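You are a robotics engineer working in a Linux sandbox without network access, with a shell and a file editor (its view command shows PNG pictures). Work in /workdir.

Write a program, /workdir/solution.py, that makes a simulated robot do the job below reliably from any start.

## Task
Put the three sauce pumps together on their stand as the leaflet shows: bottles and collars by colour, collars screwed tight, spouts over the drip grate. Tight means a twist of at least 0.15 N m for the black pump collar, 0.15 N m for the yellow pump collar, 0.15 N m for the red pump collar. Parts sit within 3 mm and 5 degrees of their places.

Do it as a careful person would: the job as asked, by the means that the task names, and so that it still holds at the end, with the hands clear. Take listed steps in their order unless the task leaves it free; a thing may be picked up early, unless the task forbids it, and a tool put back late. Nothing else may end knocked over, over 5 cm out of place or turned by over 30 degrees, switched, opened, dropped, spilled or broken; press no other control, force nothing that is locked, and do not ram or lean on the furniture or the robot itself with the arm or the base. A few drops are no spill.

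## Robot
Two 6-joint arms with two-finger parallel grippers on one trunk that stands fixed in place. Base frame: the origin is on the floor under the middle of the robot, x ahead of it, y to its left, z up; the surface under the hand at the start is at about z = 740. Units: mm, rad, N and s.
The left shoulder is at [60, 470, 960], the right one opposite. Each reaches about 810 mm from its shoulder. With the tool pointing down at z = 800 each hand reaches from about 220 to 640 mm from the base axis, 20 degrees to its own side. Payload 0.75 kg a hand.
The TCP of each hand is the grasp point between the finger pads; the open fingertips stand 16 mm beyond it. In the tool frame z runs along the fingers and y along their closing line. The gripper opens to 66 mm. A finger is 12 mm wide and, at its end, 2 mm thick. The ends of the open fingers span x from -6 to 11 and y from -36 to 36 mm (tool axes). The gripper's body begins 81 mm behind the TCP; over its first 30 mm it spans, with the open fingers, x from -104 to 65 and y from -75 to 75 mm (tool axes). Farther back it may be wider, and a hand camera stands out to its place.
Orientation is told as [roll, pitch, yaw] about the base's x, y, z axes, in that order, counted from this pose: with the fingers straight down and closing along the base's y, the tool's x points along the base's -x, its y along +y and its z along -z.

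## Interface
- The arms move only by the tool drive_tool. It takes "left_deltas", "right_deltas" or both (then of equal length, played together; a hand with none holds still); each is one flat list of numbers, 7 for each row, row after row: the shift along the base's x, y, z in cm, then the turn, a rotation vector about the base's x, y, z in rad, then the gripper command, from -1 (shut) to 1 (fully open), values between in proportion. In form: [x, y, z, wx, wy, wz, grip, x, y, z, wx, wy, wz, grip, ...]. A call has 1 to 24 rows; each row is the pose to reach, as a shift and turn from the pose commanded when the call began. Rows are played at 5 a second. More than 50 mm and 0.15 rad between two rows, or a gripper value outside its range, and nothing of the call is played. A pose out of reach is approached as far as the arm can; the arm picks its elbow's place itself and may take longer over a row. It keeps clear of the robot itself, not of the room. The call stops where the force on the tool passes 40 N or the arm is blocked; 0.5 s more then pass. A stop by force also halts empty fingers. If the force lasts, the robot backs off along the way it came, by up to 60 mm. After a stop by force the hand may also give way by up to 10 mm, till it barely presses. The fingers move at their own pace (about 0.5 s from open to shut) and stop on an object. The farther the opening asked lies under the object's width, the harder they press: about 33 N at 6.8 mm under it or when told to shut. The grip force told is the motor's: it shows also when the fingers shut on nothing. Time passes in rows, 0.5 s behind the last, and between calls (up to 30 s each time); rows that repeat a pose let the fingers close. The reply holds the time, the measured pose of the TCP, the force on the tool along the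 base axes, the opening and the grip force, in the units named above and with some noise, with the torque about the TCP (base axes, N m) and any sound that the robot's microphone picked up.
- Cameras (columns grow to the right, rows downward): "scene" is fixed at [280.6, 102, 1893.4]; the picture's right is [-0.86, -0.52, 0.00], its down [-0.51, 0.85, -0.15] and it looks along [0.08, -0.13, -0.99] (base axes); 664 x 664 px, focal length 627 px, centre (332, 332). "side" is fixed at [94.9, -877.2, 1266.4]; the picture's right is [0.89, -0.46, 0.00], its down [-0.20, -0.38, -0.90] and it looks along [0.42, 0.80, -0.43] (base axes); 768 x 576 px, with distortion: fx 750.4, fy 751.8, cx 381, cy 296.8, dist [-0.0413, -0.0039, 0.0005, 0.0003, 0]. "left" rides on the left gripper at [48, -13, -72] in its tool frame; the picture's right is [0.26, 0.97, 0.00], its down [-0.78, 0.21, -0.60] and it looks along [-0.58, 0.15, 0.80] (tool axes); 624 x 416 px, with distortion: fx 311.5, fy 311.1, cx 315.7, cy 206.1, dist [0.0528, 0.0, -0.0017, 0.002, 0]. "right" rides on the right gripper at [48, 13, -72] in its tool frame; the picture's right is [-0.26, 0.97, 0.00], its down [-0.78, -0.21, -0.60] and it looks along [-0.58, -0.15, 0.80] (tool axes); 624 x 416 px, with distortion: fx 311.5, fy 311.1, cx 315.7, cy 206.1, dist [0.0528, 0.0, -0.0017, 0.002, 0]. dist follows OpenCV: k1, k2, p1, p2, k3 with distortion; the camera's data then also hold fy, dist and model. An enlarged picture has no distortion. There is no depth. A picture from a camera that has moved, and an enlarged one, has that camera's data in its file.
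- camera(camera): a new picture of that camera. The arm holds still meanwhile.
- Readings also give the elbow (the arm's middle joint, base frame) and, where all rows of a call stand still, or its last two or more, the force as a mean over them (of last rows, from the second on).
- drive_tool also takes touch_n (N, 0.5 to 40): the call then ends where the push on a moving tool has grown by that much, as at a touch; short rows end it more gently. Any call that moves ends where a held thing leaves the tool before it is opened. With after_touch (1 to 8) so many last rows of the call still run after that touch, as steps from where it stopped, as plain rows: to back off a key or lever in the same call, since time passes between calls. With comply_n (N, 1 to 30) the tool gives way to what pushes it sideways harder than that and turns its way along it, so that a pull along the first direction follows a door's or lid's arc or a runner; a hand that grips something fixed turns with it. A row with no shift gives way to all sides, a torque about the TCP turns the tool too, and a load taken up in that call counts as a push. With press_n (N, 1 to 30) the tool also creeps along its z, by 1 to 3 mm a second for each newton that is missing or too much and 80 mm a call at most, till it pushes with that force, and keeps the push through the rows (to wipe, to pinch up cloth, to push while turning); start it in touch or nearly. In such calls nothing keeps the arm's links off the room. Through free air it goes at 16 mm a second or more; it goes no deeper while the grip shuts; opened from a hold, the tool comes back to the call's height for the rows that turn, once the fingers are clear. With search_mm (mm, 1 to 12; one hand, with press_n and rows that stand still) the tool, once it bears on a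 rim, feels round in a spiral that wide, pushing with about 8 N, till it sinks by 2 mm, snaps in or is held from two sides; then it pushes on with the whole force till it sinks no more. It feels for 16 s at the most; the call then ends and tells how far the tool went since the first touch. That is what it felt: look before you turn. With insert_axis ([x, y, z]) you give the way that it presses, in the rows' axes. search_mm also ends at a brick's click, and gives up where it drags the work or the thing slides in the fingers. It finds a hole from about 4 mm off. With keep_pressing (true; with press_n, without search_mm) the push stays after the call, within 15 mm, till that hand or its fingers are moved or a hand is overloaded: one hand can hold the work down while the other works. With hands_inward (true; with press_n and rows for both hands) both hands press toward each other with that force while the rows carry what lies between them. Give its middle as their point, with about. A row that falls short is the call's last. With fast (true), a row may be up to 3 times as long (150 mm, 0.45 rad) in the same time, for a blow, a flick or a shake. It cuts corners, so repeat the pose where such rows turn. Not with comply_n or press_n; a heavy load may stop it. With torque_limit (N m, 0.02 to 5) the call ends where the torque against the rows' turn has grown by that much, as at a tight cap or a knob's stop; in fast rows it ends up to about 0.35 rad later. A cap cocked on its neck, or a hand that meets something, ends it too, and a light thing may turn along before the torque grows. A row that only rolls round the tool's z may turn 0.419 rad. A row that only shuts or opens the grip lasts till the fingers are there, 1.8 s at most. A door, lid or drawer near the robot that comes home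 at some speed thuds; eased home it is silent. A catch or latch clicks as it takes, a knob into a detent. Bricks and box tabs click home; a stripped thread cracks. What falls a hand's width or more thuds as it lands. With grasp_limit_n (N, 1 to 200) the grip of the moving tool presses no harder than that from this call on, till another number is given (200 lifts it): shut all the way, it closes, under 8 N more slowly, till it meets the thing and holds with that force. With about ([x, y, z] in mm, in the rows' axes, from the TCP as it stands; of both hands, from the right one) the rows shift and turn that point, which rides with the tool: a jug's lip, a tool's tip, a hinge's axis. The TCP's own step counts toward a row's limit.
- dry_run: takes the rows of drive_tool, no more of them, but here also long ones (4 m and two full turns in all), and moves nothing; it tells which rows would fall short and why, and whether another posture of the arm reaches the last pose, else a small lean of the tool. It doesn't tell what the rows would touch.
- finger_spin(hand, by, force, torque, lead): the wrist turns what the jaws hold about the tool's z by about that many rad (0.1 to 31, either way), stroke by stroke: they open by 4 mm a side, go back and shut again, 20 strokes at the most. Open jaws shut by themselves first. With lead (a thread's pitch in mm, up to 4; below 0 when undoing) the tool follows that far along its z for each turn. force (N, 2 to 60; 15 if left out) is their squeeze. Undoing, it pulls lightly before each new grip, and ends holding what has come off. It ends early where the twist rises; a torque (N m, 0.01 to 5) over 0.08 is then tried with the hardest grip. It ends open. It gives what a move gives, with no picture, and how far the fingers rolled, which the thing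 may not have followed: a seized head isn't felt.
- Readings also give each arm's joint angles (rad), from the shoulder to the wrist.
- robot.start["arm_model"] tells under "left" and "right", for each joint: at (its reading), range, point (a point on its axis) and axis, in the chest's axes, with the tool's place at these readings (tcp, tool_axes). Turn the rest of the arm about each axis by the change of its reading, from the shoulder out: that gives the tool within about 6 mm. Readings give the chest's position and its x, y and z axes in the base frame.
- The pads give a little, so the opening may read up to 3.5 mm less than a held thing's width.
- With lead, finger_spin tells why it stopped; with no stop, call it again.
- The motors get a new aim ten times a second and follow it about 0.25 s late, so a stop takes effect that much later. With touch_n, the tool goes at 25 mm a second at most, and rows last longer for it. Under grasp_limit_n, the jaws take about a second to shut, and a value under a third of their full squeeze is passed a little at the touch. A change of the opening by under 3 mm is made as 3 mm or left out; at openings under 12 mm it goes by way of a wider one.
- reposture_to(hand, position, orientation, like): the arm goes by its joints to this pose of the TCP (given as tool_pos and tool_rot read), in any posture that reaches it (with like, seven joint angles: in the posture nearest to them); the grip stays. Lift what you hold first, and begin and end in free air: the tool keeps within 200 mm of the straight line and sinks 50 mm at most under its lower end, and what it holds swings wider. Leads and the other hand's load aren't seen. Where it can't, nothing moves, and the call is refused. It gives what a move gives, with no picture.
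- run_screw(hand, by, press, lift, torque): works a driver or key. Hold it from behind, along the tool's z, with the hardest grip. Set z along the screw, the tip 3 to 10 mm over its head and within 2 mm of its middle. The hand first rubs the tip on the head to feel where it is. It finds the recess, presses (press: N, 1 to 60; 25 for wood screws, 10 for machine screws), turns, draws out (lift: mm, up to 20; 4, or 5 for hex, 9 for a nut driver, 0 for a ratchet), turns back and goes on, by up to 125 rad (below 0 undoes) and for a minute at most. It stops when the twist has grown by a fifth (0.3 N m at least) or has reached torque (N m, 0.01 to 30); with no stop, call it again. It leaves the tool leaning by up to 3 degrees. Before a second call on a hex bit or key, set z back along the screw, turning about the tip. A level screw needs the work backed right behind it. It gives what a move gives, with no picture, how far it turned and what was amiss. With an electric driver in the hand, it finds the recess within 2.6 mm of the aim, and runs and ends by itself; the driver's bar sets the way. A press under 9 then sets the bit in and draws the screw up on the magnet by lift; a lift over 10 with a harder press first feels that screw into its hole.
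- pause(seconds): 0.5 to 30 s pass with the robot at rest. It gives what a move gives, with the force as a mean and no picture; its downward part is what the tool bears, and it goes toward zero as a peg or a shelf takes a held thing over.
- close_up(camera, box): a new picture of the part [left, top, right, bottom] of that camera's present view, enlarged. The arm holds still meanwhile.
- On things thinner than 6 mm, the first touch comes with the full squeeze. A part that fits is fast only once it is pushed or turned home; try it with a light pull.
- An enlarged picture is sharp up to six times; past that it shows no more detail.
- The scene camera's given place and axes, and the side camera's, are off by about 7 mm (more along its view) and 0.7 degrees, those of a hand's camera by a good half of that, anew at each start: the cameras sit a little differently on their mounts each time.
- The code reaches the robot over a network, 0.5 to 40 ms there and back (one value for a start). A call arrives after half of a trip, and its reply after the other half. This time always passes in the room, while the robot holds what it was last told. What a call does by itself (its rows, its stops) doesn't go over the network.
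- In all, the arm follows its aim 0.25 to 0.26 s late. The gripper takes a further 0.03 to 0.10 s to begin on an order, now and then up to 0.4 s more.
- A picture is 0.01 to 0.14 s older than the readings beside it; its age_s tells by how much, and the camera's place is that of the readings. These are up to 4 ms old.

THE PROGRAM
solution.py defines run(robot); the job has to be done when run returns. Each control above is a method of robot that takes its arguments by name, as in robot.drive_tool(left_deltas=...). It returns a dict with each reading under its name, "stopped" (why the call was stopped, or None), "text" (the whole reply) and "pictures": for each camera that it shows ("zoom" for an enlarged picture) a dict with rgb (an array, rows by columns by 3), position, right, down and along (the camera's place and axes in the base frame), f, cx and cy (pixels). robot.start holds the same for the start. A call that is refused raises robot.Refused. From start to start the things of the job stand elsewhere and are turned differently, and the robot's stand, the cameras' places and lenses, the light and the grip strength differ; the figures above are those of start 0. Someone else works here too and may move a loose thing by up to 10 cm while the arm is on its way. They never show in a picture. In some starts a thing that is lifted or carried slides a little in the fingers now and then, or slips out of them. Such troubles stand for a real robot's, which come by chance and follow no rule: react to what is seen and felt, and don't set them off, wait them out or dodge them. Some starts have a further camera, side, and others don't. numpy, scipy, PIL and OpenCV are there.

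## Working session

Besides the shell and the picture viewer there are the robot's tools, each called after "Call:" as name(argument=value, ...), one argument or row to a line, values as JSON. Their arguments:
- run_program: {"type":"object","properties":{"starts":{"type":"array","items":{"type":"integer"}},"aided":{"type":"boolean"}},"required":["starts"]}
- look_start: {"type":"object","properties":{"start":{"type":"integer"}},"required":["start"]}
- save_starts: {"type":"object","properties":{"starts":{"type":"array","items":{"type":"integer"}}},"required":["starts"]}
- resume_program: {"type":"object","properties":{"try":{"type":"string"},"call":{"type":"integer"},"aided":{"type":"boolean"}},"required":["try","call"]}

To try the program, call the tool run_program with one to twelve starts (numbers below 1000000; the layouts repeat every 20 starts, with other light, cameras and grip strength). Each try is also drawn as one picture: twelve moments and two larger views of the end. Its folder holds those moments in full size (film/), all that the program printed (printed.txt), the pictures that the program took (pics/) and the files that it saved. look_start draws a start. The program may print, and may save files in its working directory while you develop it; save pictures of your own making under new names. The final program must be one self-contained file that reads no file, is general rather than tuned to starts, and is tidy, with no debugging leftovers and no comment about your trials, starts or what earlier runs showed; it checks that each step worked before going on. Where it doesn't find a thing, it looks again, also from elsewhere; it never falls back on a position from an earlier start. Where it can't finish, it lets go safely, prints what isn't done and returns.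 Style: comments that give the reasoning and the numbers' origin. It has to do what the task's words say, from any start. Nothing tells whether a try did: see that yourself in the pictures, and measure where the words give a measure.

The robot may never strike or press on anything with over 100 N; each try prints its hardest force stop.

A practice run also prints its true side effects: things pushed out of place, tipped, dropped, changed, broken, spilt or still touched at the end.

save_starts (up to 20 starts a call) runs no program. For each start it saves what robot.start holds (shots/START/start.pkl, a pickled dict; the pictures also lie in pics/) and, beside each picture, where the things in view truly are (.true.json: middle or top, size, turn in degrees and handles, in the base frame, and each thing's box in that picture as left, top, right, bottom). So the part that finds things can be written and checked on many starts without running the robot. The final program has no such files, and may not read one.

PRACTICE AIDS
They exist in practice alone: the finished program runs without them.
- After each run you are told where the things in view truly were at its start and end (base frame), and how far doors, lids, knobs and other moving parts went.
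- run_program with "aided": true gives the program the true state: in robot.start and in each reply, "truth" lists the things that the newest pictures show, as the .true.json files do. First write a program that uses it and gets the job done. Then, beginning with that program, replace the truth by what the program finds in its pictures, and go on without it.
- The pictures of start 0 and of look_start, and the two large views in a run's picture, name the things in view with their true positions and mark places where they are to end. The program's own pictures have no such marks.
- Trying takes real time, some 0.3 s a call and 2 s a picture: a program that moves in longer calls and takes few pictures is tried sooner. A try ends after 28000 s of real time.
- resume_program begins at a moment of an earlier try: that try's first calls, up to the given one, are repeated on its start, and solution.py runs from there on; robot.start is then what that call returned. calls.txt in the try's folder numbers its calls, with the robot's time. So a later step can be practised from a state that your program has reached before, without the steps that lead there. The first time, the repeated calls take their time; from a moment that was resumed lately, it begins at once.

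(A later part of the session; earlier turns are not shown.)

```bash
cd /workdir && cat src/i_fitting.py src/b_things.py
```

```text
# ---------------------------------------------------------------------------
# Fitting the parts. The clearances are about half a millimetre, so the held
# part and its opening are seen together by both hands' cameras, from two sides.
# ---------------------------------------------------------------------------

def seated(kind, T, seat):
    """Whether a pose is the seat, as far as pictures tell. Whatever rests on a rim instead stands
    higher by its mouth, 4 mm or more. A collar need only lie on its neck, to be screwed down."""
    foot = kind.shape.corners[kind.shape.corners[:, 2] < 3]
    rise = (apply(T, foot) - apply(seat, foot))[:, 2].max()
    aside = norm((apply(T, Z * kind.mouth) - apply(seat, Z * kind.mouth))[:2])
    note("  seated", round(rise, 1), round(aside, 1))
    return aside < 4.5 and -5 < rise < {GUTTER: 3, GRATE: 3, BARREL: 5, COLLAR: THREAD + 11, HEAD: 7}.get(kind, 4)


class Fitter(Handler):
    def hosts(self, kind, pump):
        """What a part goes into; the first is the easier to see."""
        world = self.world
        below = {GUTTER: [], GRATE: [GUTTER], BOTTLE: [], BARREL: [BOTTLE], SPRING: [BOTTLE, BARREL],
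                 COLLAR: [BOTTLE], HEAD: [BOTTLE, COLLAR]}[kind]
        return [world.stand] * (BOTTLE not in below) + [world.fitted(k, pump) for k in below]

    def targets(self, kind, pump):
        """The highest poses in which the part may be let go."""
        poses = shifted(self.world.seat(kind, pump) @ kind.turns(free=kind is HEAD), Z * (kind.mouth - kind.entry))
        if kind is HEAD:
            heads = [(part.shape, part.T) for part in self.world.parts if part.fitted and part.kind is HEAD]
            poses = poses[[clearance([(kind.shape, shifted(T, Z * -10))], heads, 8) >= 8 for T in poses]]
        return poses

    def in_the_way(self, looker, *but):
        """All that may hide something from this hand's camera, except its own fingers."""
        loads = [arm.load for arm in self.arms.values()]
        held = [(arm.load.shape, arm.carried) for arm in self.arms.values() if arm.load and arm.load not in but]
        return self.world.shapes(*loads, *but) + held + self.planner.other(looker).body()[:4]

    def registered(self, looker, hosts, mouth, point, half):
        """A picture, moved along with the arm that took it so that the hosts are where it shows
        them; None if it does not show them. The cameras point up to a degree off; that turn is
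        kept for the next picture from nearly the same posture."""
        picture = looker.picture(point, half)
        q, R = looker.aim
        moved = min(np.abs(looker.q - q).max() / 0.3, 1) ** 0.5
        picture.move(turn_about(mouth, R if moved < 1 else np.eye(3)))
        for host in hosts:
            shape, others, first = host.kind.landmark, self.in_the_way(looker, host), host is hosts[0]
            if first:
                T = fit(shape, host.T, [picture], freedom(0.5 + 2.5 * moved, 0.002 + 0.01 * moved), others)
            else:
                T = polish(shape, host.T, [picture], freedom([0.5, 0.5, 0.2], 0.0005), others, (1.0, 0.7, 0.5, 0.4))
            score, M = picture.agreement(shape, T, others), host.T @ inverse(T)
            note("  register", looker.hand, host.name, round(score, 2), apply(M, mouth) - mouth, rotvec(M[:3, :3]) * 57)
            if first and score < 0.25:
                show("unregistered", [picture], [(shape, T)])
                return None
            if score >= 0.25:
                picture.move(M)
                looker.base = looker.base + apply(M, mouth) - mouth
        looker.base_at_stand = looker.base
        looker.aim = looker.q, picture.T[:3, :3] @ (looker.tool @ looker.mount)[:3, :3].T
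        return picture

    def pictures_of(self, part, lookers, hosts, mouth, point, half):
        """Registered pictures by these arms, each given with the posture to look from (None: as it stands)."""
        pictures = {}
        for looker, q in sorted(lookers, key=lambda view: view[1] is not None and norm(view[0].q - view[1])):
            with contextlib.suppress(NoWay):
                if q is not None and np.abs(looker.q - q).max() > 0.1:
                    self.planner.travel(looker, q)
                if picture := self.registered(looker, hosts, mouth, point, half):
                    pictures[picture] = looker
        if not pictures:
            raise Trouble(f"the {hosts[0].name} is not where it was")
        for picture, looker in pictures.items():
            # The gutter's shape is solid, and would hide the grate that lies in it.
            picture.blockers += self.in_the_way(looker, part, *hosts[1:] * (part.kind is GRATE))
        return list(pictures)

    def locate(self, part, pictures, *tries):
        """The part's pose, and how well it fits the picture that shows it best. A try is a guess, and the
        shift and swing (mm) that it is sought within; they are made in turn, till one fits well."""
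        kind, fits = part.kind, []
        for guess, shift, swing in tries:
            T = untwisted(kind, fit(kind.landmark, guess, pictures, looseness(kind, guess, shift, swing)), guess)
            scores = np.array([[picture.agreement(shape, T) for picture in pictures] for shape in (kind.landmark, kind.token)])
            fits.append((T, scores.max(1).min()))
            note("  locate", part.name, scores.ravel(), gap(guess, T) * [1, 1, 1, 57, 57, 57])
            if fits[-1][1] > 0.38:
                break
        show("locate", pictures, [(kind.landmark, max(fits, key=lambda f: f[1])[0])])
        return max(fits, key=lambda f: f[1])

    def sight(self, arm, lookers, hosts, seat, slack):
        """Find how the held part stands to the opening that it goes into. If it is not where
        it should be, it may have slid in the fingers, and is sought farther."""
        part = arm.load
        mouth, middle = seat[:3, 3] + Z * part.kind.mouth, apply(arm.carried, part.shape.middle)
        half = max(norm(middle - mouth) / 2 + part.shape.radius * 0.8 + 10, 45) * (1.5 if part.kind is BOTTLE else 1)
        pictures = self.pictures_of(part, lookers, hosts, mouth, (mouth + middle) / 2, half)
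        T, score = self.locate(part, pictures, *[(arm.carried, mm, min(mm, part.shape.radius * tilt))
                                                 for mm, tilt in ((slack, 0.12), (4, 0.15), (7, 0.3))])
        if score < 0.25:
            raise Trouble(f"the {part.name} is not in the fingers as it was")
        arm.grasp = inverse(T) @ arm.tool
        note("sight", part.name, "to seat", gap(T, seat) * [1, 1, 1, 57, 57, 57])

    def lookers_for(self, arm, hosts, mouth, marks, distance):
        """Two views of these points, as near to a right angle as can be. The holding hand's own is
        one, if it shows the hosts; under a hand that lies level it does not."""
        observer = self.planner.other(arm)
        lookers, eye = [(arm, None)] * bool(self.registered(arm, hosts, mouth, mouth, 70)), (arm.tool @ arm.mount)[:3, 3]
        for _ in range(2 - len(lookers)):
            q, cost = self.planner.viewpoint(observer, marks, distance, 1.1, unit((mouth - eye) * [1, 1, 0]))
            note("observer", cost)
            if q is not None:
                lookers.append((observer, q))
                eye = (forward(observer.base, q) @ observer.mount)[:3, 3]
        return lookers

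    def insert(self, arm, pump):
        world, planner, part = self.world, self.planner, arm.load
        kind, hosts = part.kind, self.hosts(part.kind, pump)
        for each in self.arms.values():
            each.base = each.base_at_stand
        targets = self.targets(kind, pump)
        turns = np.array([angle(T[:3, 0], world.stand.T[:3, 0]) for T in targets])
        target = planner.best_target(arm, targets, kind.entry + 20, 0.2 * turns * (kind is HEAD))
        if target is None:
            raise Trouble(f"the {part.name} cannot be put in as it is held")
        if target[2, 2] < 0:  # a spring's ends are alike, so the lower one is called its foot
            flip = pose(2 * part.shape.middle, rx(np.pi))
            target, arm.grasp = target @ flip, flip @ arm.grasp
        seat = shifted(target, Z * (kind.entry - kind.mouth))
        over = shifted(seat, Z * kind.mouth)
        planner.travel(arm, posture(arm.base, shifted(over, Z * 20) @ arm.grasp))
        foot = part.shape.corners[part.shape.corners[:, 2] < 3][::3]
        marks = np.vstack([apply(shifted(over, Z * up), foot) for up in (2, 10)])
        lookers = self.lookers_for(arm, hosts, over[:3, 3], marks, 170 + part.shape.radius / 2)
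        checkpoint(self, "above", arm=arm.hand, pump=pump, seat=seat, lookers=[(a.hand, q) for a, q in lookers], foot=foot)
        self.put_in(arm, lookers, pump, seat, foot)

    def put_in(self, arm, lookers, pump, seat, foot):
        """Look, close in and go down; a part that lands on the rim is lifted, and it starts over."""
        world, planner, part = self.world, self.planner, arm.load
        kind, hosts = part.kind, self.hosts(part.kind, pump)
        over = shifted(seat, Z * kind.mouth)

        def lower(goal, **options):
            return arm.close_in(goal @ arm.grasp, apply(inverse(arm.grasp), foot.mean(0)), **options)

        def sunk():
            self.sight(arm, lookers, hosts, seat, 1.5)
            note("  depth", round(kind.mouth - (apply(arm.carried, foot) - apply(seat, foot))[:, 2].mean(), 1))
            return kind.mouth - (apply(arm.carried, foot) - apply(seat, foot))[:, 2].mean()

        for attempt in range(8):
            self.sight(arm, lookers, hosts, seat, 3 if attempt == 0 else 2)
            miss = gap(arm.carried, shifted(over, Z * 21))
            if norm(miss[:3]) > 5 or norm(miss[3:]) > 0.08:
                arm.straight(shifted(over, Z * 21) @ arm.grasp, pace=0.4)
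            lower(shifted(over, Z * (16 if kind in (GUTTER, GRATE) else 12)), stride=4)
            self.sight(arm, lookers, hosts, seat, 1.2)
            if kind in (GUTTER, GRATE):
                self.hook_in(arm, seat, foot)
                break
            # It is let go as low as the fingers can come.
            height = next((h for h in np.arange((THREAD - 1.5) * (kind is COLLAR), kind.mouth - kind.entry) if planner.hand_fits(
                arm, shifted(seat, Z * h) @ arm.grasp, min(arm.width + 8, OPEN), world.shapes(part))), kind.mouth - kind.entry)
            goal = shifted(seat, Z * height)
            TRACE.clear()
            left = lower(goal, stride=5 if kind is BARREL else 2, touch=kind.mouth - height + 2)
            note("  down", round(left, 1), [(*(t[:3] + Z * (height - kind.mouth)).round(1).tolist(), round(float(t[-1]))) for t in TRACE])
            # A collar goes over the barrel's flange easily, but mostly lands on the rim of the neck.
            # It is rubbed to and fro till it drops; the bottle's top gives by 3 mm of that.
            for turn in np.arange(6 * (kind is COLLAR)) * np.pi / 2:
                if left > 3:
                    across = rz(turn) @ unit(arm.tool[:3, 1] * [1, 1, 0])
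                    arm.nudge(np.zeros(6), then=[across * s for s in (2, 4, 6, 6, 4, 2, 0, -2, -4, -6, -6, -4, -2, 0, 2, 4, 2, 0)])
                    left = lower(goal, stride=1.5, touch=10)
                    note("  rub", round(left, 1), arm.pressing)
            if kind is COLLAR and left <= 3:
                break
            depth = sunk()
            if 3 < depth < kind.entry - 1.7:  # it is past the rim, and only rubs on the walls
                lower(goal, stride=2)
                depth = sunk()
            if depth > kind.entry - 1.7:
                break
            arm.straight(shifted(arm.tool, Z * (22 + max(depth, 0))), pace=0.4)
        else:
            raise Trouble(f"the {part.name} does not go in")
        checkpoint(self, "in", arm=arm.hand, pump=pump, seat=seat, lookers=[(a.hand, q) for a, q in lookers], foot=foot)
        self.let_go(arm, sweep=kind in SWEPT)
        self.check(part, lookers, pump, seat)

    def hook_in(self, arm, seat, foot):
        """A long part's place is seen well across it but poorly along it. So the end that the
        camera sees goes in first, 4 mm short, and is slid against the end of the opening. A light
        grip lets the part swivel when that end lands, so that it does not bend the wrist aside."""
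        kind = arm.load.kind
        ahead = -seat[:3, 0] * np.sign(seat[:3, 0] @ arm.tool[:3, 0])
        across = np.cross(Z, ahead)
        tilted = shifted(turn_about(seat[:3, 3], rotation(across * (kind.mouth + 1.5) / kind.shape.half[0])) @ seat, -4 * ahead)
        arm.close_in(shifted(tilted, Z * (2 * kind.mouth + 3)) @ arm.grasp, stride=1.5)
        note("  hook", gap(arm.carried, tilted) * [1, 1, 1, 57, 57, 57])
        arm.grip(0, grasp_limit_n=5)
        arm.close_in(shifted(tilted, Z * kind.mouth) @ arm.grasp, stride=2, touch=kind.mouth)
        arm.nudge(np.r_[9 * ahead + across * (gap(arm.carried, seat)[:3] @ across), 0, 0, 0], rows=4)
        note("  slid", gap(arm.carried, seat) * [1, 1, 1, 57, 57, 57], arm.width)

    def check(self, part, lookers, pump, seat):
        """Look whether a part that has been let go is in its seat, or still up where it was."""
        kind, top = part.kind, apply(seat, part.shape.middle) + Z * part.shape.half[2] * 0.6
        pictures = self.pictures_of(part, lookers, self.hosts(kind, pump), top, top, max(part.shape.radius + 10, 45))
        guesses = [shifted(seat, Z * THREAD * (kind is COLLAR))] * (kind is not SPRING) + [part.T]
        T, score = self.locate(part, pictures, *[(guess, [1.5, 1.5, 4], min(3, part.shape.radius * 0.13)) for guess in guesses])
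        note("check", part.name, round(score, 2), gap(seat, T) * [1, 1, 1, 57, 57, 57])
        # A spring that is down shows from above only.
        if kind is SPRING and (T[2, 3] < seat[2, 3] + 15 or min(picture.agreement(kind.token, T) for picture in pictures) < 0.25):
            T, score = seat, float(self.spring_shows(pump))
        if score < 0.25:
            part.lose()
            raise Trouble(f"the {part.name} has not stayed where it was put")
        part.loose_at(T)
        if not self.accept(part, pump, seat):
            raise Trouble(f"the {part.name} is not down in its place")

    def accept(self, part, pump, seat):
        """Book a part as fitted, if it is in its seat."""
        if seated(part.kind, part.T, seat):
            part.fitted, part.pump, part.done = True, pump, part.kind not in (COLLAR, HEAD)
            if part.done:
                part.T = min(seat @ part.kind.turns(), key=lambda T: norm(gap(T, part.T)[3:]))
        return part.fitted

    def spring_shows(self, pump):
        """Whether the scene camera sees coils in a barrel's bore, which is otherwise smooth."""
        self.planner.park(*self.arms.values())
        for other in POCKETS:
            barrel = self.world.fitted(BARREL, other)
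            picture = self.scene.picture(apply(barrel.T, Z * 93), 30)
            T = fit(FLANGE, barrel.T, [picture], freedom([3, 3, 0.1], 0.001))
            stripes = picture.at(picture.striped(T[:3, 3]), apply(T, lathe(*[(93, r) for r in np.arange(0.5, 4, 0.5)])))
            note("  coils", other, other == pump or bool(self.world.fitted(SPRING, other)), np.percentile(stripes, [25, 50, 75]))
            show("bore_" + other, [picture], [(FLANGE, T)])
        return True

    def fetch(self, kind, pump):
        """Take the handiest part for this place; one that no hand can bring there as it lies is laid down otherwise."""
        world, planner = self.world, self.planner
        parts = [part for part in world.parts if part.kind is kind and not part.fitted and part.colour in (None, pump)]
        if all(part.T is None for part in parts):
            self.look_around(parts[0])
        parts, seat = [part for part in parts if part.T is not None], world.seat(kind, pump)
        # One that has stuck on its way in is in the way of any other.
        parts = [part for part in parts if norm((part.T - seat)[:2, 3]) < 20] or parts
        targets, lift = self.targets(kind, pump), kind.entry + 20
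        # Where none can be brought as it lies, they get their turns, the nearest first.
        parts.sort(key=lambda part: min(norm(part.middle - arm.base) for arm in self.arms.values()))
        parts = list(np.roll(parts, -planner.mishaps))
        plans = [planner.plan(part, targets, lift) for part in parts]
        note("plans", [p and (p.arm.hand, round(float(p.cost), 2)) for p in plans])
        part, plan = min(zip(parts, plans), key=lambda pair: pair[1].cost if pair[1] else np.inf)
        pictures = self.look_at(part, [plan.arm] if plan else self.arms.values())
        if norm((part.T - seat)[:2, 3]) < 20 and self.accept(part, pump, seat):
            return
        if plan := planner.plan(part, targets, lift):
            self.take(plan, pictures)
            self.lift(plan.arm)
        else:
            self.regrasp(part, targets, lift, pictures=pictures)


# ---------------------------------------------------------------------------
# The things of the job, with the sizes measured in enlarged pictures of them.
# Each has its origin under its middle, and z up as it stands when fitted.
# ---------------------------------------------------------------------------

ROUND = [rz(a) @ Y for a in np.arange(36) * np.pi / 18]  # closing lines across something round


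class Kind:
    """symmetry is how often the shape repeats in a turn about z (0: it is round).
    A rest is a direction of the thing that may point up as it lies about; odd rests are rarer.
    The first rests, flat in number, are those on the bare table.
    A grip is a point, the closing lines through it, the width there, how far the fingertips
    go beyond the point, and a cost. Odd grips only serve to lay a thing down better.
    seat is the height of the fitted thing over the table, mouth how far above that it meets
    the opening that it goes into, and entry how deep it must be in before it is let go.
    The landmark is the part of the shape whose edges are trusted in a close look, the token a
    part that the thing it goes into cannot be mistaken for, and the body what fingers meet."""

    def __init__(self, name, shape, symmetry, rests, odd_rests=(), grips=(), odd_grips=(), flat=1, seat=0.0, mouth=0.0, entry=0.0,
                 landmark=None, token=None, body=None):
        self.name, self.shape, self.symmetry, self.rests, self.odd_rests = name, shape, symmetry, rests, odd_rests
        self.landmark, self.token, self.body = landmark or shape, token or shape, body or shape
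        self.grips, self.odd_grips = grips, odd_grips
        self.flat, self.seat, self.mouth, self.entry = flat, seat, mouth, entry

    @functools.cache
    def grasps(self, odd=False):
        """The tool's poses in the thing's frame, pointed in steps of 10 degrees about each closing
        line, and for each of them the width and the cost. Those are left out in which the
        hand would meet another part of the thing first."""
        poses, numbers, own = [], [], [(self.body, np.eye(4))]
        for point, lines, width, depth, cost in [*self.grips, *self.odd_grips * odd]:
            for a in np.arange(36) * np.pi / 18:
                for y in lines:
                    R = frame(y, Z if abs(y[2]) < 0.9 else Y)[:, [1, 2, 0]] @ ry(a)
                    T = pose(point + R @ (Z * depth - TIP), R)
                    if self.symmetry or lines is not ROUND or y is lines[0]:  # else it is the same all round
                        free = clearance(gripper(T, width + 1), own, 0, -np.inf) >= 0
                    if free:
                        poses.append(T)
                        numbers.append((width, cost))
        return np.array(poses), *np.transpose(numbers)

    def turns(self, free=False):
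        """The turns about z that leave it as it is; if free, any."""
        count = 18 if free or not self.symmetry else self.symmetry
        turns = np.array([pose(R=rz(2 * np.pi * k / count)) for k in range(count)])
        if self.shape.ribbed:  # a spring may also go in end for end
            return np.vstack([turns, turns @ pose(2 * self.shape.middle, rx(np.pi))])
        return turns


def by_rim(radius, z, thickness, depth, cost):
    """Grips all round a disc, with the fingers on its two faces."""
    return [(line * radius + Z * z, [Z, -Z], thickness, depth, cost) for line in ROUND[::2]]


def leaning(*degrees):
    return [ry(rad(d)) @ Z for d in degrees]


POCKETS = {"black": (-85, 28.5), "yellow": (0, 28.5), "red": (85, 28.5)}  # as on the leaflet and the labels
PLATE, BLOCK_TOP, GUTTER_Y, NECK_TOP = 6.0, 34.0, -43.5, 108.0
PITCH, THREAD = 3.0, 6.0  # a collar laid on its neck goes down 6 mm in two turns

# The plate and the gutter's frame are bright metal, whose highlights shift their edges.
_block = slab(PLATE, BLOCK_TOP, (128, 37), 5, (0, 28.5))
_pockets = [ring(BLOCK_TOP, 4.7, (28, 28), at) for at in POCKETS.values()]
_frame = [block((-114.5, 114.5), (GUTTER_Y + 19 * s, GUTTER_Y + 21.5 * s), (PLATE, 10)) for s in (1, -1)]
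_frame += [block((112 * s, 114.5 * s), (GUTTER_Y - 19, GUTTER_Y + 19), (PLATE, 10)) for s in (1, -1)]
_walls = [block((-128, 128), ys, (PLATE, BLOCK_TOP)) for ys in ((-8.5, 0.5), (56.5, 65.5))]
_walls += [block(xs, (0, 57), (PLATE, BLOCK_TOP)) for xs in ((-128, -113), (-57, -28), (28, 57), (113, 128))]
_plate = block((-130, 130), (-67, 67), (0, PLATE))
STAND = Kind("stand", Shape([_plate, _block, *_frame], _pockets), 1, [Z],
             grips=[((x, y, z), [X, -X], 29, 4, (z - 24) / 10 + abs(y - 28.5) / 50)
                    for x in (-42.5, 42.5) for y in (17, 28.5, 40) for z in (24, 28)],
             landmark=Shape([_block], _pockets), body=Shape([_plate, *_walls, *_frame]))

GUTTER = Kind("gutter", Shape([np.vstack([ring(0, 2, (110.1, 17.1)), slab(1, 16, (111, 18), 3), ring(17, 2, (110.1, 17.1))])],
                              [ring(17, 1.5, (108.4, 15.4))], blur=0.4), 2, [Z], [Y],
              [((0, 0, 13), [Y, -Y], 36, 3.5, 0)],
              [((x, 0, z), lines, width, 2.5, 0.5 + abs(x) / 50) for x in (-35, 0, 35)
               for z, lines, width in ((13, [Y, -Y], 36), (4, [Y, -Y], 36), (8.5, [Z, -Z], 17))], seat=PLATE, mouth=4, entry=3.5)

_knob, _holes = slab(3, 21, (12, 4), 1.2), [ring(3, 6, at=(28 * k, 0)) for k in (-3, -2, -1, 1, 2, 3)]
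GRATE = Kind("grate", Shape([slab(0, 3, (107, 14), 3), _knob], _holes), 2, [Z], [(0, 0.87, -0.5), (0, 0.42, 0.9)],
             [((0, 0, 13), [Y, -Y], 10, 5, 0)], [((0, 0, 14), [X, -X], 24, 3, 0.5)],
             seat=PLATE + 12, mouth=5, entry=3, token=Shape([_knob], _holes))

BOTTLE = Kind("bottle", Shape(
    [np.vstack([ring(0, 6.5, (25, 25)), slab(2.5, 81.5, (27.5, 27.5), 8), ring(84.5, 8, (22, 22))]),
     lathe((82, 14.5), (102, 14.5))], [ring(102, 10.75)]), 4, [Z, X],
    [rz(a) @ up for up in leaning(10) for a in np.arange(8) * np.pi / 4] + leaning(84, 96),
    [((0, 0, 68), [X, Y, -X, -Y], 55, 6, 0), ((0, 0, 94), ROUND, 29, 5, 0.6)],
    [((0, 0, z), [X, Y, -X, -Y], 55, 4, 0.5) for z in (30, 50, 74)], flat=2, seat=PLATE, mouth=28, entry=12)

_flange, _bore = lathe((90, 13.5), (93, 13.5)), [ring(93, 6.65)]
FLANGE = Shape([_flange], _bore)
BARREL = Kind("barrel", Shape([lathe((0, 4), (50, 4)), lathe((50, 4), (56, 10), (90, 10)), _flange], _bore),
              0, leaning(86, 0, 55, 120), leaning(25, 40, 70, 103, 135, 150, 180),
              [((0, 0, z), ROUND, 20, 4.5, (76 - z) / 30) for z in (66, 71, 76)] + [((0, 0, 91.5), ROUND, 27, 7, 0.5)],
              [((0, 0, z), ROUND, 8, 2, 0.5 + (42 - z) / 40) for z in (15, 30, 42)] + [((0, 0, z), ROUND, 20, 1.5, 0.5) for z in (61, 72)]
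              + by_rim(12.5, 91.5, 3, 1.3, 2),
              seat=NECK_TOP - 90, mouth=90, entry=55)

SPRING = Kind("spring", Shape([lathe((0, 4.5), (0.5, 5.5), (1.5, 6), (20.5, 6), (21.5, 5.5), (22, 4.5))], ribbed=True), 0, [Z, X],
              leaning(45), [((0, 0, z), ROUND, 12, depth, cost) for z in (5.5, 16.5) for depth, cost in ((3.5, 0), (1, 0.4))],
              [((0, 0, 11), [Z, -Z], 22, 2, 0.5), ((0, 0, 11), ROUND, 12, 1, 0.3)], flat=2, seat=NECK_TOP + 3 - 33, mouth=33, entry=5,
              landmark=Shape([lathe((0, 5.4), (0.6, 6), (21.4, 6), (22, 5.4))], [ring(0, 4.7), ring(22, 4.7)], blur=0.3))

COLLAR = Kind("collar", Shape([lathe((0, 18.6), (17, 18.6)), lathe((17, 9.7), (24, 9.7))],
                              [ring(24, 6.5), ring(0, 15)]), 0, [Z], [X, -Z, *leaning(15)],
              [((0, 0, 10), ROUND, 37.2, 5, 0)], [((0, 0, 21), ROUND, 19.4, 2, 0.5)], seat=NECK_TOP + 3 - 14, mouth=14, entry=3)

# The spout points along -y, as it does on the stand.
_stem, _cap = lathe((0, 4.8), (1.2, 6), (45.3, 6)), lathe((45.3, 11.8), (46.5, 13), (58.8, 13), (60, 11.8))
_spout = [rod((0, -10, 52.3), (0, -62, 52.3), 3.4), rod((0, -62, 52.3), (0, -69.4, 43.4), 3.4)]
CAP, SPOUT = Shape([_cap], blur=0.25), Shape(_spout, blur=0.25)
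HEAD = Kind("head", Shape([_stem, _cap, *_spout], blur=0.25), 1, [(1, 0.15, 0.15), (-1, 0.15, 0.15), Z],
            [d for d in itertools.product((-1, 0, 1), repeat=3) if any(d)],
            [((0, 0, 53), [rz(rad(a)) @ x for a in (0, -15, 15, -30, 30) for x in (X, -X)], 26, 5, 0)]
            + [((0, 0, z), ROUND, 12, 3.5, 0.3 + (34 - z) / 30) for z in (22, 26, 30, 34)]
            + [((0, y, 52.3), [rx(np.pi / 2) @ line for line in ROUND], 6.8, 3, 0.9) for y in (-28, -42)],
            by_rim(10, 52.6, 14.7, 2.5, 0.7),
            flat=2, seat=SPRING.seat + 22, mouth=21, entry=6)

SWEPT = GUTTER, GRATE, COLLAR  # these may hang on a rim, and are swept off it by barely opened fingers

BOARD = Kind("board", Shape([slab(0, 8, (160, 135), 14.5)]), 2, [Z])

_rails = ((90, 15, 38, 4.3), (20, 15, 30, 6.4), (-109, 12.5, 12, 6.4))  # x, half width, top, holes' radius
RACK = Kind("rack", Shape(
    [slab(0, 8, (160, 135), 14.5)] + [block((x - w, x + w), (-115, 115), (8, top)) for x, w, top, _ in _rails],
    [ring(top, r, at=(x, y)) for x, _, top, r in _rails for y in (-85, 0, 85)]), 1, [Z])

# An A3 sheet that leans back at 60 degrees on a prop; the origin is the middle of its foot.
LEAFLET = Kind("leaflet", Shape([np.vstack([block((0, 220), (-220, 220), [0]), block([149], (-220, 220), [257])])]), 1, [Z])
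```

```bash
cd /workdir && cat src/h_handling.py
```

```text
# ---------------------------------------------------------------------------
# Finding, taking and setting down loose things
# ---------------------------------------------------------------------------

def note(*words):
    pass


def show(name, pictures, shapes):
    pass


def checkpoint(job, name, **extra):
    pass


SPIN_REACH = 580.0  # from the shoulder's axis; the kinematics give 595 mm for a hand straight over a neck
ELBOW_ROOM = Shape([lathe((-1, 90), (1, 90))])


def untwisted(kind, T, like):
    """A round thing's pose, with the turn about its axis taken from another."""
    return T if kind.symmetry else pose(T[:3, 3], frame(T[:3, 2], like[:3, 0]))


class Handler:
    def __init__(self, robot):
        self.robot = robot
        self.arms = {hand: Arm(robot, hand) for hand in SIDE}
        self.scene = SceneCamera(robot)
        self.world = self.planner = None

    def prepare(self):
        follow_together({arm: [parked(hand)] for hand, arm in self.arms.items()})
        calibration = Calibration(self.scene, self.arms)
        calibration.run()
        self.world = World(self.scene, calibration.leaflet())
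        self.planner = Planner(self.world, self.arms)
        follow_together({arm: [parked(hand)] for hand, arm in self.arms.items()})

    def take_stock(self):
        """Find everything. The leaflet leaves the hands' heights open by a few mm; the stand's block settles them."""
        self.survey()
        for arm in self.arms.values():
            self.look_at(self.world.stand, [arm])
            arm.base_at_stand = arm.base

    def survey(self):
        self.planner.park(*self.arms.values())
        self.world.survey(self.scene.tiles(*EVERYWHERE), [arm.load for arm in self.arms.values()])
        note("survey", " ".join(f"{t.name}:{'-' if t.T is None else round(float(t.score), 2)}" for t in self.world.things[1:] if not t.fitted))

    def look_around(self, thing):
        """Seek a thing that the scene camera does not show with the hands' cameras, field by field."""
        world, kind = self.world, thing.kind
        fields = [np.array([x, y, TABLE]) for x in (320, 520, 720) for y in range(-500, 600, 200)]
        for field in sorted(fields, key=lambda field: norm(field[:2] - thing.zone.mean(0))):
            arm = self.arms["left" if field[1] > 0 else "right"]
            q, _ = self.planner.viewpoint(arm, field + block((-70, 70), (-70, 70), [10]), 280, 0.3)
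            if q is not None:
                self.planner.travel(arm, q)
                views = [from_above([picture], field[:2] - 230, field[:2] + 230, scale) for picture in [arm.picture(field, 140)] for scale in (2.0, 1.0)]
                world.find(views, [thing], field[:2] + [[-110], [110]], [*kind.rests, *kind.odd_rests], 0.33)
                note("look around", field, thing.T is not None and (thing.middle, thing.score))
                if thing.T is not None:
                    thing.score = 0.0
                    return
        world.doubted.clear()
        raise Trouble(f"no {thing.name} is in sight")

    def miss(self, thing):
        self.world.doubted.append((thing.kind, thing.middle))
        thing.lose()
        raise Trouble(f"the {thing.name} is not where it was seen")

    def look_at(self, thing, arms):
        """Find how a loose thing lies by close pictures from two sides, or three if these leave doubt
        (for the stand, which lies flat, one does), all taken by the hand that has the best first view."""
        world, planner, shape = self.world, self.planner, thing.kind.landmark
        middle, pictures, score = world.low_middle(thing), [], 0.0
        marks = apply(thing.T, shape.core[:12]) + middle - thing.middle
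        for slant in 0.55, 0.7, 0.2:
            sights = [unit(middle - picture.eye) for picture in pictures]
            q, _, arm = min([(*planner.viewpoint(arm, marks, 130 + shape.radius, slant, unlike=sights, but=thing), arm) for arm in arms],
                            key=lambda view: view[1])
            if q is None:
                raise Trouble(f"no hand can get a close look at the {thing.name}")
            planner.travel(arm, q)
            pictures.append(arm.picture(middle, shape.radius + 25))
            arms, others = [arm], world.shapes(thing) + planner.other(arm).body()
            if thing is world.stand:
                score, T = matched(STAND, thing.T, pictures, freedom([4, 4, 3], [0.003, 0.003, 0.03]), others)
            elif len(pictures) > 1:
                score, T = world.identify(thing, pictures, others)
            if score > 0.33:
                break
        note("look", thing.name, arm.hand, len(pictures), round(score, 2), apply(T, shape.middle), T[:3, 2], gap(thing.T, T) * [1, 1, 1, 57, 57, 57])
        show("look", pictures, [(shape, T)])
        if score < 0.2:
            self.miss(thing)
        # The hand's frame is tied to the scene camera's here, so that what lies around is where the hand
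        # expects it. Of a difference in height, more than half comes from the depth in the close views.
        off, thing.score = world.tie(thing, T) if thing.score else (np.zeros(3), 0.0)
        own = off * [1, 1, 1 if thing is world.stand else 0.4]
        note("  tie", off, round(thing.score, 2), arm.base - SHOULDER[arm.hand])
        if thing.score > 0.25 and norm(off) < 6.5 and norm(arm.base + own - SHOULDER[arm.hand]) < 10:
            arm.base, T = arm.base + own, shifted(T, off)
            for picture in pictures:
                picture.move(pose(own))
        else:
            thing.score = 0.0
        if thing is not world.stand:
            thing.T, thing.guesses = levelled(thing.kind, T), [T]
        return pictures

    def recheck(self, arm, thing, earlier):
        """A last look, from where the hand goes in: there it errs as it will at the grasp. The
        earlier pictures, if they are this hand's, add the depth."""
        kind, earlier = thing.kind, [picture for picture in earlier if picture.hand == arm.hand]
        picture = arm.picture(thing.middle, kind.shape.radius + 18)
        others = self.world.shapes(thing) + self.planner.other(arm).body()
        spread = looseness(kind, thing.T, [2, 2, 1.5] if earlier else [4, 4, 2], 1.0)
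        score, T = matched(kind, thing.T, [picture], spread, others)
        note("recheck", thing.name, round(score, 2), gap(thing.T, T) * [1, 1, 1, 57, 57, 57])
        show("recheck", [picture], [(kind.landmark, T)])
        if score < 0.18:
            self.miss(thing)
        T = polish(kind.landmark, T, [picture, *earlier], spread, others, doubt=1.0)
        note("  both", gap(thing.T, T) * [1, 1, 1, 57, 57, 57])
        thing.T = untwisted(kind, T, thing.T)

    def take(self, plan, pictures):
        arm, thing = plan.arm, plan.thing
        tool = thing.T @ plan.entry
        note("take", thing.name, arm.hand, "cost", round(plan.cost, 2), "tool", tool[:3, 3], tool[:3, 2], "grasp", plan.grasp[:3, 3], plan.opening, round(norm(gap(plan.entry, plan.grasp)[3:]), 2))
        arm.opening = plan.opening
        self.planner.travel(arm, posture(arm.base, backed(tool, APPROACH)))
        self.recheck(arm, thing, pictures)
        tool = thing.T @ plan.entry
        arm.straight(backed(tool, 14), pace=0.4)
        left = arm.close_in(tool, TIP, tool[:3, 2], stride=3)
        note("  miss", round(left, 1), gap(arm.tool, tool))
        if left > 4:
            self.draw_back(arm)
            thing.lose()
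            raise Trouble(f"the fingers are held back {left:.0f} mm before the {thing.name}")
        if left > 0.7:  # fingertips that bear on something would drag as they close
            arm.nudge(np.r_[-(arm.pressing @ tool[:3, 2] + 1) * tool[:3, 2], 0, 0, 0])
        arm.grip(0)
        note("  width", arm.width, "of", plan.width)
        thing.score = 0.0
        # The pads give by 1 to 3.5 mm.
        if not max(plan.width - 3.6, EMPTY) < arm.width < plan.width + 2.5:
            thing.lose()
            raise Trouble(f"the fingers shut to {arm.width} mm on the {thing.name}, not to {plan.width}")
        # Closing has drawn the thing into the middle between the fingers.
        off = inverse(tool) @ arm.tool
        arm.load, arm.grasp, arm.held = thing, plan.grasp @ shifted(off, -Y * off[1, 3]), arm.width

    def lift(self, arm):
        """Straight up, till what the hand holds is clear of what it lay in."""
        around = self.world.shapes(arm.load)
        height = next((h for h in APPROACH + 10 * np.arange(10)
                       if clearance([(arm.load.shape, shifted(arm.carried, Z * h))], around, 6) >= 6), APPROACH)
        if path := arm.line(shifted(arm.tool, Z * height)):
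            arm.follow(path, pace=0.4)
        else:
            arm.rise(height)

    def let_go(self, arm, sweep=False):
        """Open where the arm rests, so that it does not spring on, and draw back. In a sweep the
        thing, loose between the fingers, is pushed to both sides, and drops off a rim that it rests on."""
        thing, lead = arm.load, arm.lead
        if norm(lead[:2]) > 5 or lead[2] < -5:
            arm.nudge(np.r_[-lead[:2], max(-lead[2] - 2, 0), 0, 0, 0], rows=2)
        thing.loose_at(arm.carried)
        arm.load = None
        arm.grip(min(arm.width + (6 if sweep else 10), OPEN), grasp_limit_n=200)
        if sweep:
            across = unit(arm.tool[:3, 1] * [1, 1, 0])
            arm.nudge(np.zeros(6), then=[across * s for s in (3, 6, 6, 3, 0, -3, -6, -6, -3, 0, 1)])
        self.draw_back(arm)

    def draw_back(self, arm):
        if path := arm.line(backed(arm.tool, APPROACH)) or arm.line(backed(arm.tool, 20)):
            arm.follow(path, pace=0.4)

    def set_down(self, arm, target):
        """It may roll or tip over once it is let go, so it is found anew."""
        part = arm.load
        self.planner.travel(arm, posture(arm.base, shifted(target, Z * APPROACH) @ arm.grasp))
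        arm.straight(shifted(target, Z * 10) @ arm.grasp, pace=0.4)
        arm.close_in(shifted(target, Z * -4) @ arm.grasp, stride=3, touch=6)
        self.let_go(arm)
        part.lose()
        self.survey()

    def put_aside(self, arm):
        """Set the load down on the table: flat if the hand can, else as it is held."""
        part = arm.load
        part.T = arm.carried
        for rests in part.kind.rests[:part.kind.flat], [part.T[2, :3]]:
            stops, costs = self.planner.stops(part, rests)
            target = self.planner.best_target(arm, stops, APPROACH, costs)
            if target is not None:
                return self.set_down(arm, target)
        raise Trouble(f"the {part.name} cannot be set down as it is held")

    def regrasp(self, part, targets=None, lift=0, keep_out=(), pictures=None):
        """Lay a part down elsewhere; or first, the one that is in the hand's way."""
        pictures = pictures or self.look_at(part, self.arms.values())
        plan = self.planner.plan_by_table(part, targets, lift, keep_out)
        if plan is None:
            other = self.planner.hindrance(part, keep_out)
            note("hindrance", other.name)
            pictures = self.look_at(other, self.arms.values())
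            plan = self.planner.plan_by_table(other, None, 0, [*keep_out, (ELBOW_ROOM, pose(part.middle))])
        if plan is None:
            raise Trouble(f"the {part.name} is hemmed in")
        self.take(plan, pictures)
        self.lift(plan.arm)
        self.set_down(plan.arm, plan.target)

    # -- the stand -----------------------------------------------------------

    def reach_to_necks(self, T):
        necks = apply(T, [(*at, 0) for at in POCKETS.values()])
        return np.min([norm((necks - arm.base)[:, :2], axis=1) for arm in self.arms.values()], 0).max()

    def corridor(self, T):
        start = self.world.stand.T
        return [(STAND.shape, nudged(start, gap(start, T) * share)) for share in np.linspace(0.2, 1, 5)]

    def left_reaches(self, T, tilt):
        """Whether the hand on whose side the gutter and the grate lie reaches their place at this tilt or less."""
        grasps = GUTTER.grasps()[0]
        tools = T @ pose([0, GUTTER_Y, PLATE]) @ grasps[grasps[:, 2, 2] < -np.cos(tilt)]
        return workable(posture(self.arms["left"].base, tools), 0.12).any()

    def stand_place(self, final):
        """Where to draw the stand, and the parts that lie in its way; None if it can stay. In its final
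        place each neck must come under a hand that points straight down, for only so can a collar be spun.
        Before that it matters more that the left hand can put the gutter in. The nearer, the less
        turned and the easier to reach, the better."""
        world, here, places = self.world, self.world.stand.T, []
        too_far, one_handed = (np.inf, 0) if final else (2.5, 6)
        options = [((too_far if self.reach_to_necks(here) > SPIN_REACH else 0) + one_handed * (not self.left_reaches(here, 0.55)), None, [])]
        if options[0][0] == 0:
            return None, []
        for dx, dy, turn in itertools.product(np.arange(0, -250, -10), np.arange(-150, 151, 10), np.arange(-0.3, 0.31, 0.1)):
            T = nudged(here, [dx, dy, 0, 0, 0, turn])
            reach, overhang = self.reach_to_necks(T), -apply(inverse(world.front) @ T, STAND.shape.corners)[:, 0].min()
            cost = too_far + 0.5 if reach > SPIN_REACH - 8 else max(reach - 555, 0) / 25
            if cost < np.inf and overhang < 40:
                cost += np.hypot(dx, dy) / 100 + 3 * abs(turn) + max(overhang, 0) / 10 + (one_handed + 1) * (not self.left_reaches(T, 0.4))
                places.append((cost, T))
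        # A part is to be passed at 12 mm; or if it is nearer already, at a little more than now.
        rooms = {part: 2 + clearance([(part.shape, part.T)], [(STAND.shape, here)], 10, 0)
                 for part in world.parts if part.T is not None and not part.fitted}
        for cost, T in sorted(places, key=lambda place: place[0]):
            if len(options) < 60 and clearance([(STAND.shape, shifted(T, Z))], world.shapes(world.stand, *world.parts), 8, 0) >= 8:
                blockers = [part for part, room in rooms.items() if clearance([(part.shape, part.T)], self.corridor(T), room, 0) < room]
                options.append((cost + 1.5 * len(blockers) + self.planner.whim(T[:2, 3] / 40), T, blockers))
        cost, T, blockers = min(options, key=lambda option: option[0])
        if cost == np.inf:
            raise Trouble("there is no room for the stand within the hands' reach")
        return T, blockers

    def place_stand(self, final):
        for _ in range(12):
            T, blockers = self.stand_place(final)
            if T is None:
                return
            note("stand to", T[:3, 3], gap(self.world.stand.T, T), self.reach_to_necks(T), [b.name for b in blockers])
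            if blockers:
                self.regrasp(blockers[self.planner.mishaps % len(blockers)], keep_out=self.corridor(T))
            else:
                self.draw_stand(T)
        raise Trouble("the stand does not come near enough")

    def draw_stand(self, T):
        """The stand is too heavy to lift, but slides when it is drawn by a wall between its pockets.
        A hand that has to lie flat to reach it may bring it only part of the way."""
        stand, shares = self.world.stand, np.array([1, 0.75, 0.5, 0.3])
        legs = np.array([nudged(stand.T, gap(stand.T, T) * share) for share in shares])
        plan = self.planner.plan(stand, legs, extra=2 * (shares < 1) + 2 * (1 - shares))
        if plan is None:
            raise Trouble("no hand can draw the stand nearer")
        arm = plan.arm
        self.take(plan, self.look_at(stand, [arm]))
        goal = pose([*plan.target[:2, 3], arm.carried[2, 3]], plan.target[:3, :3]) @ arm.grasp
        arm.straight(goal, pace=0.3)
        for _ in range(3):  # the soft arm stays behind its command by what it takes to draw the stand
            if norm(gap(arm.tool, goal)[:2]) > 4:
                arm.nudge(gap(arm.tool, goal) * [1, 1, 0, 0, 0, 0.5], rows=3)
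        note("  drawn", gap(arm.tool, goal))
        self.let_go(arm)
        stand.lose()
        self.survey()
        note("stand at", stand.T[:3, 3], heading(stand.T[:3, 0]), self.reach_to_necks(stand.T))
```

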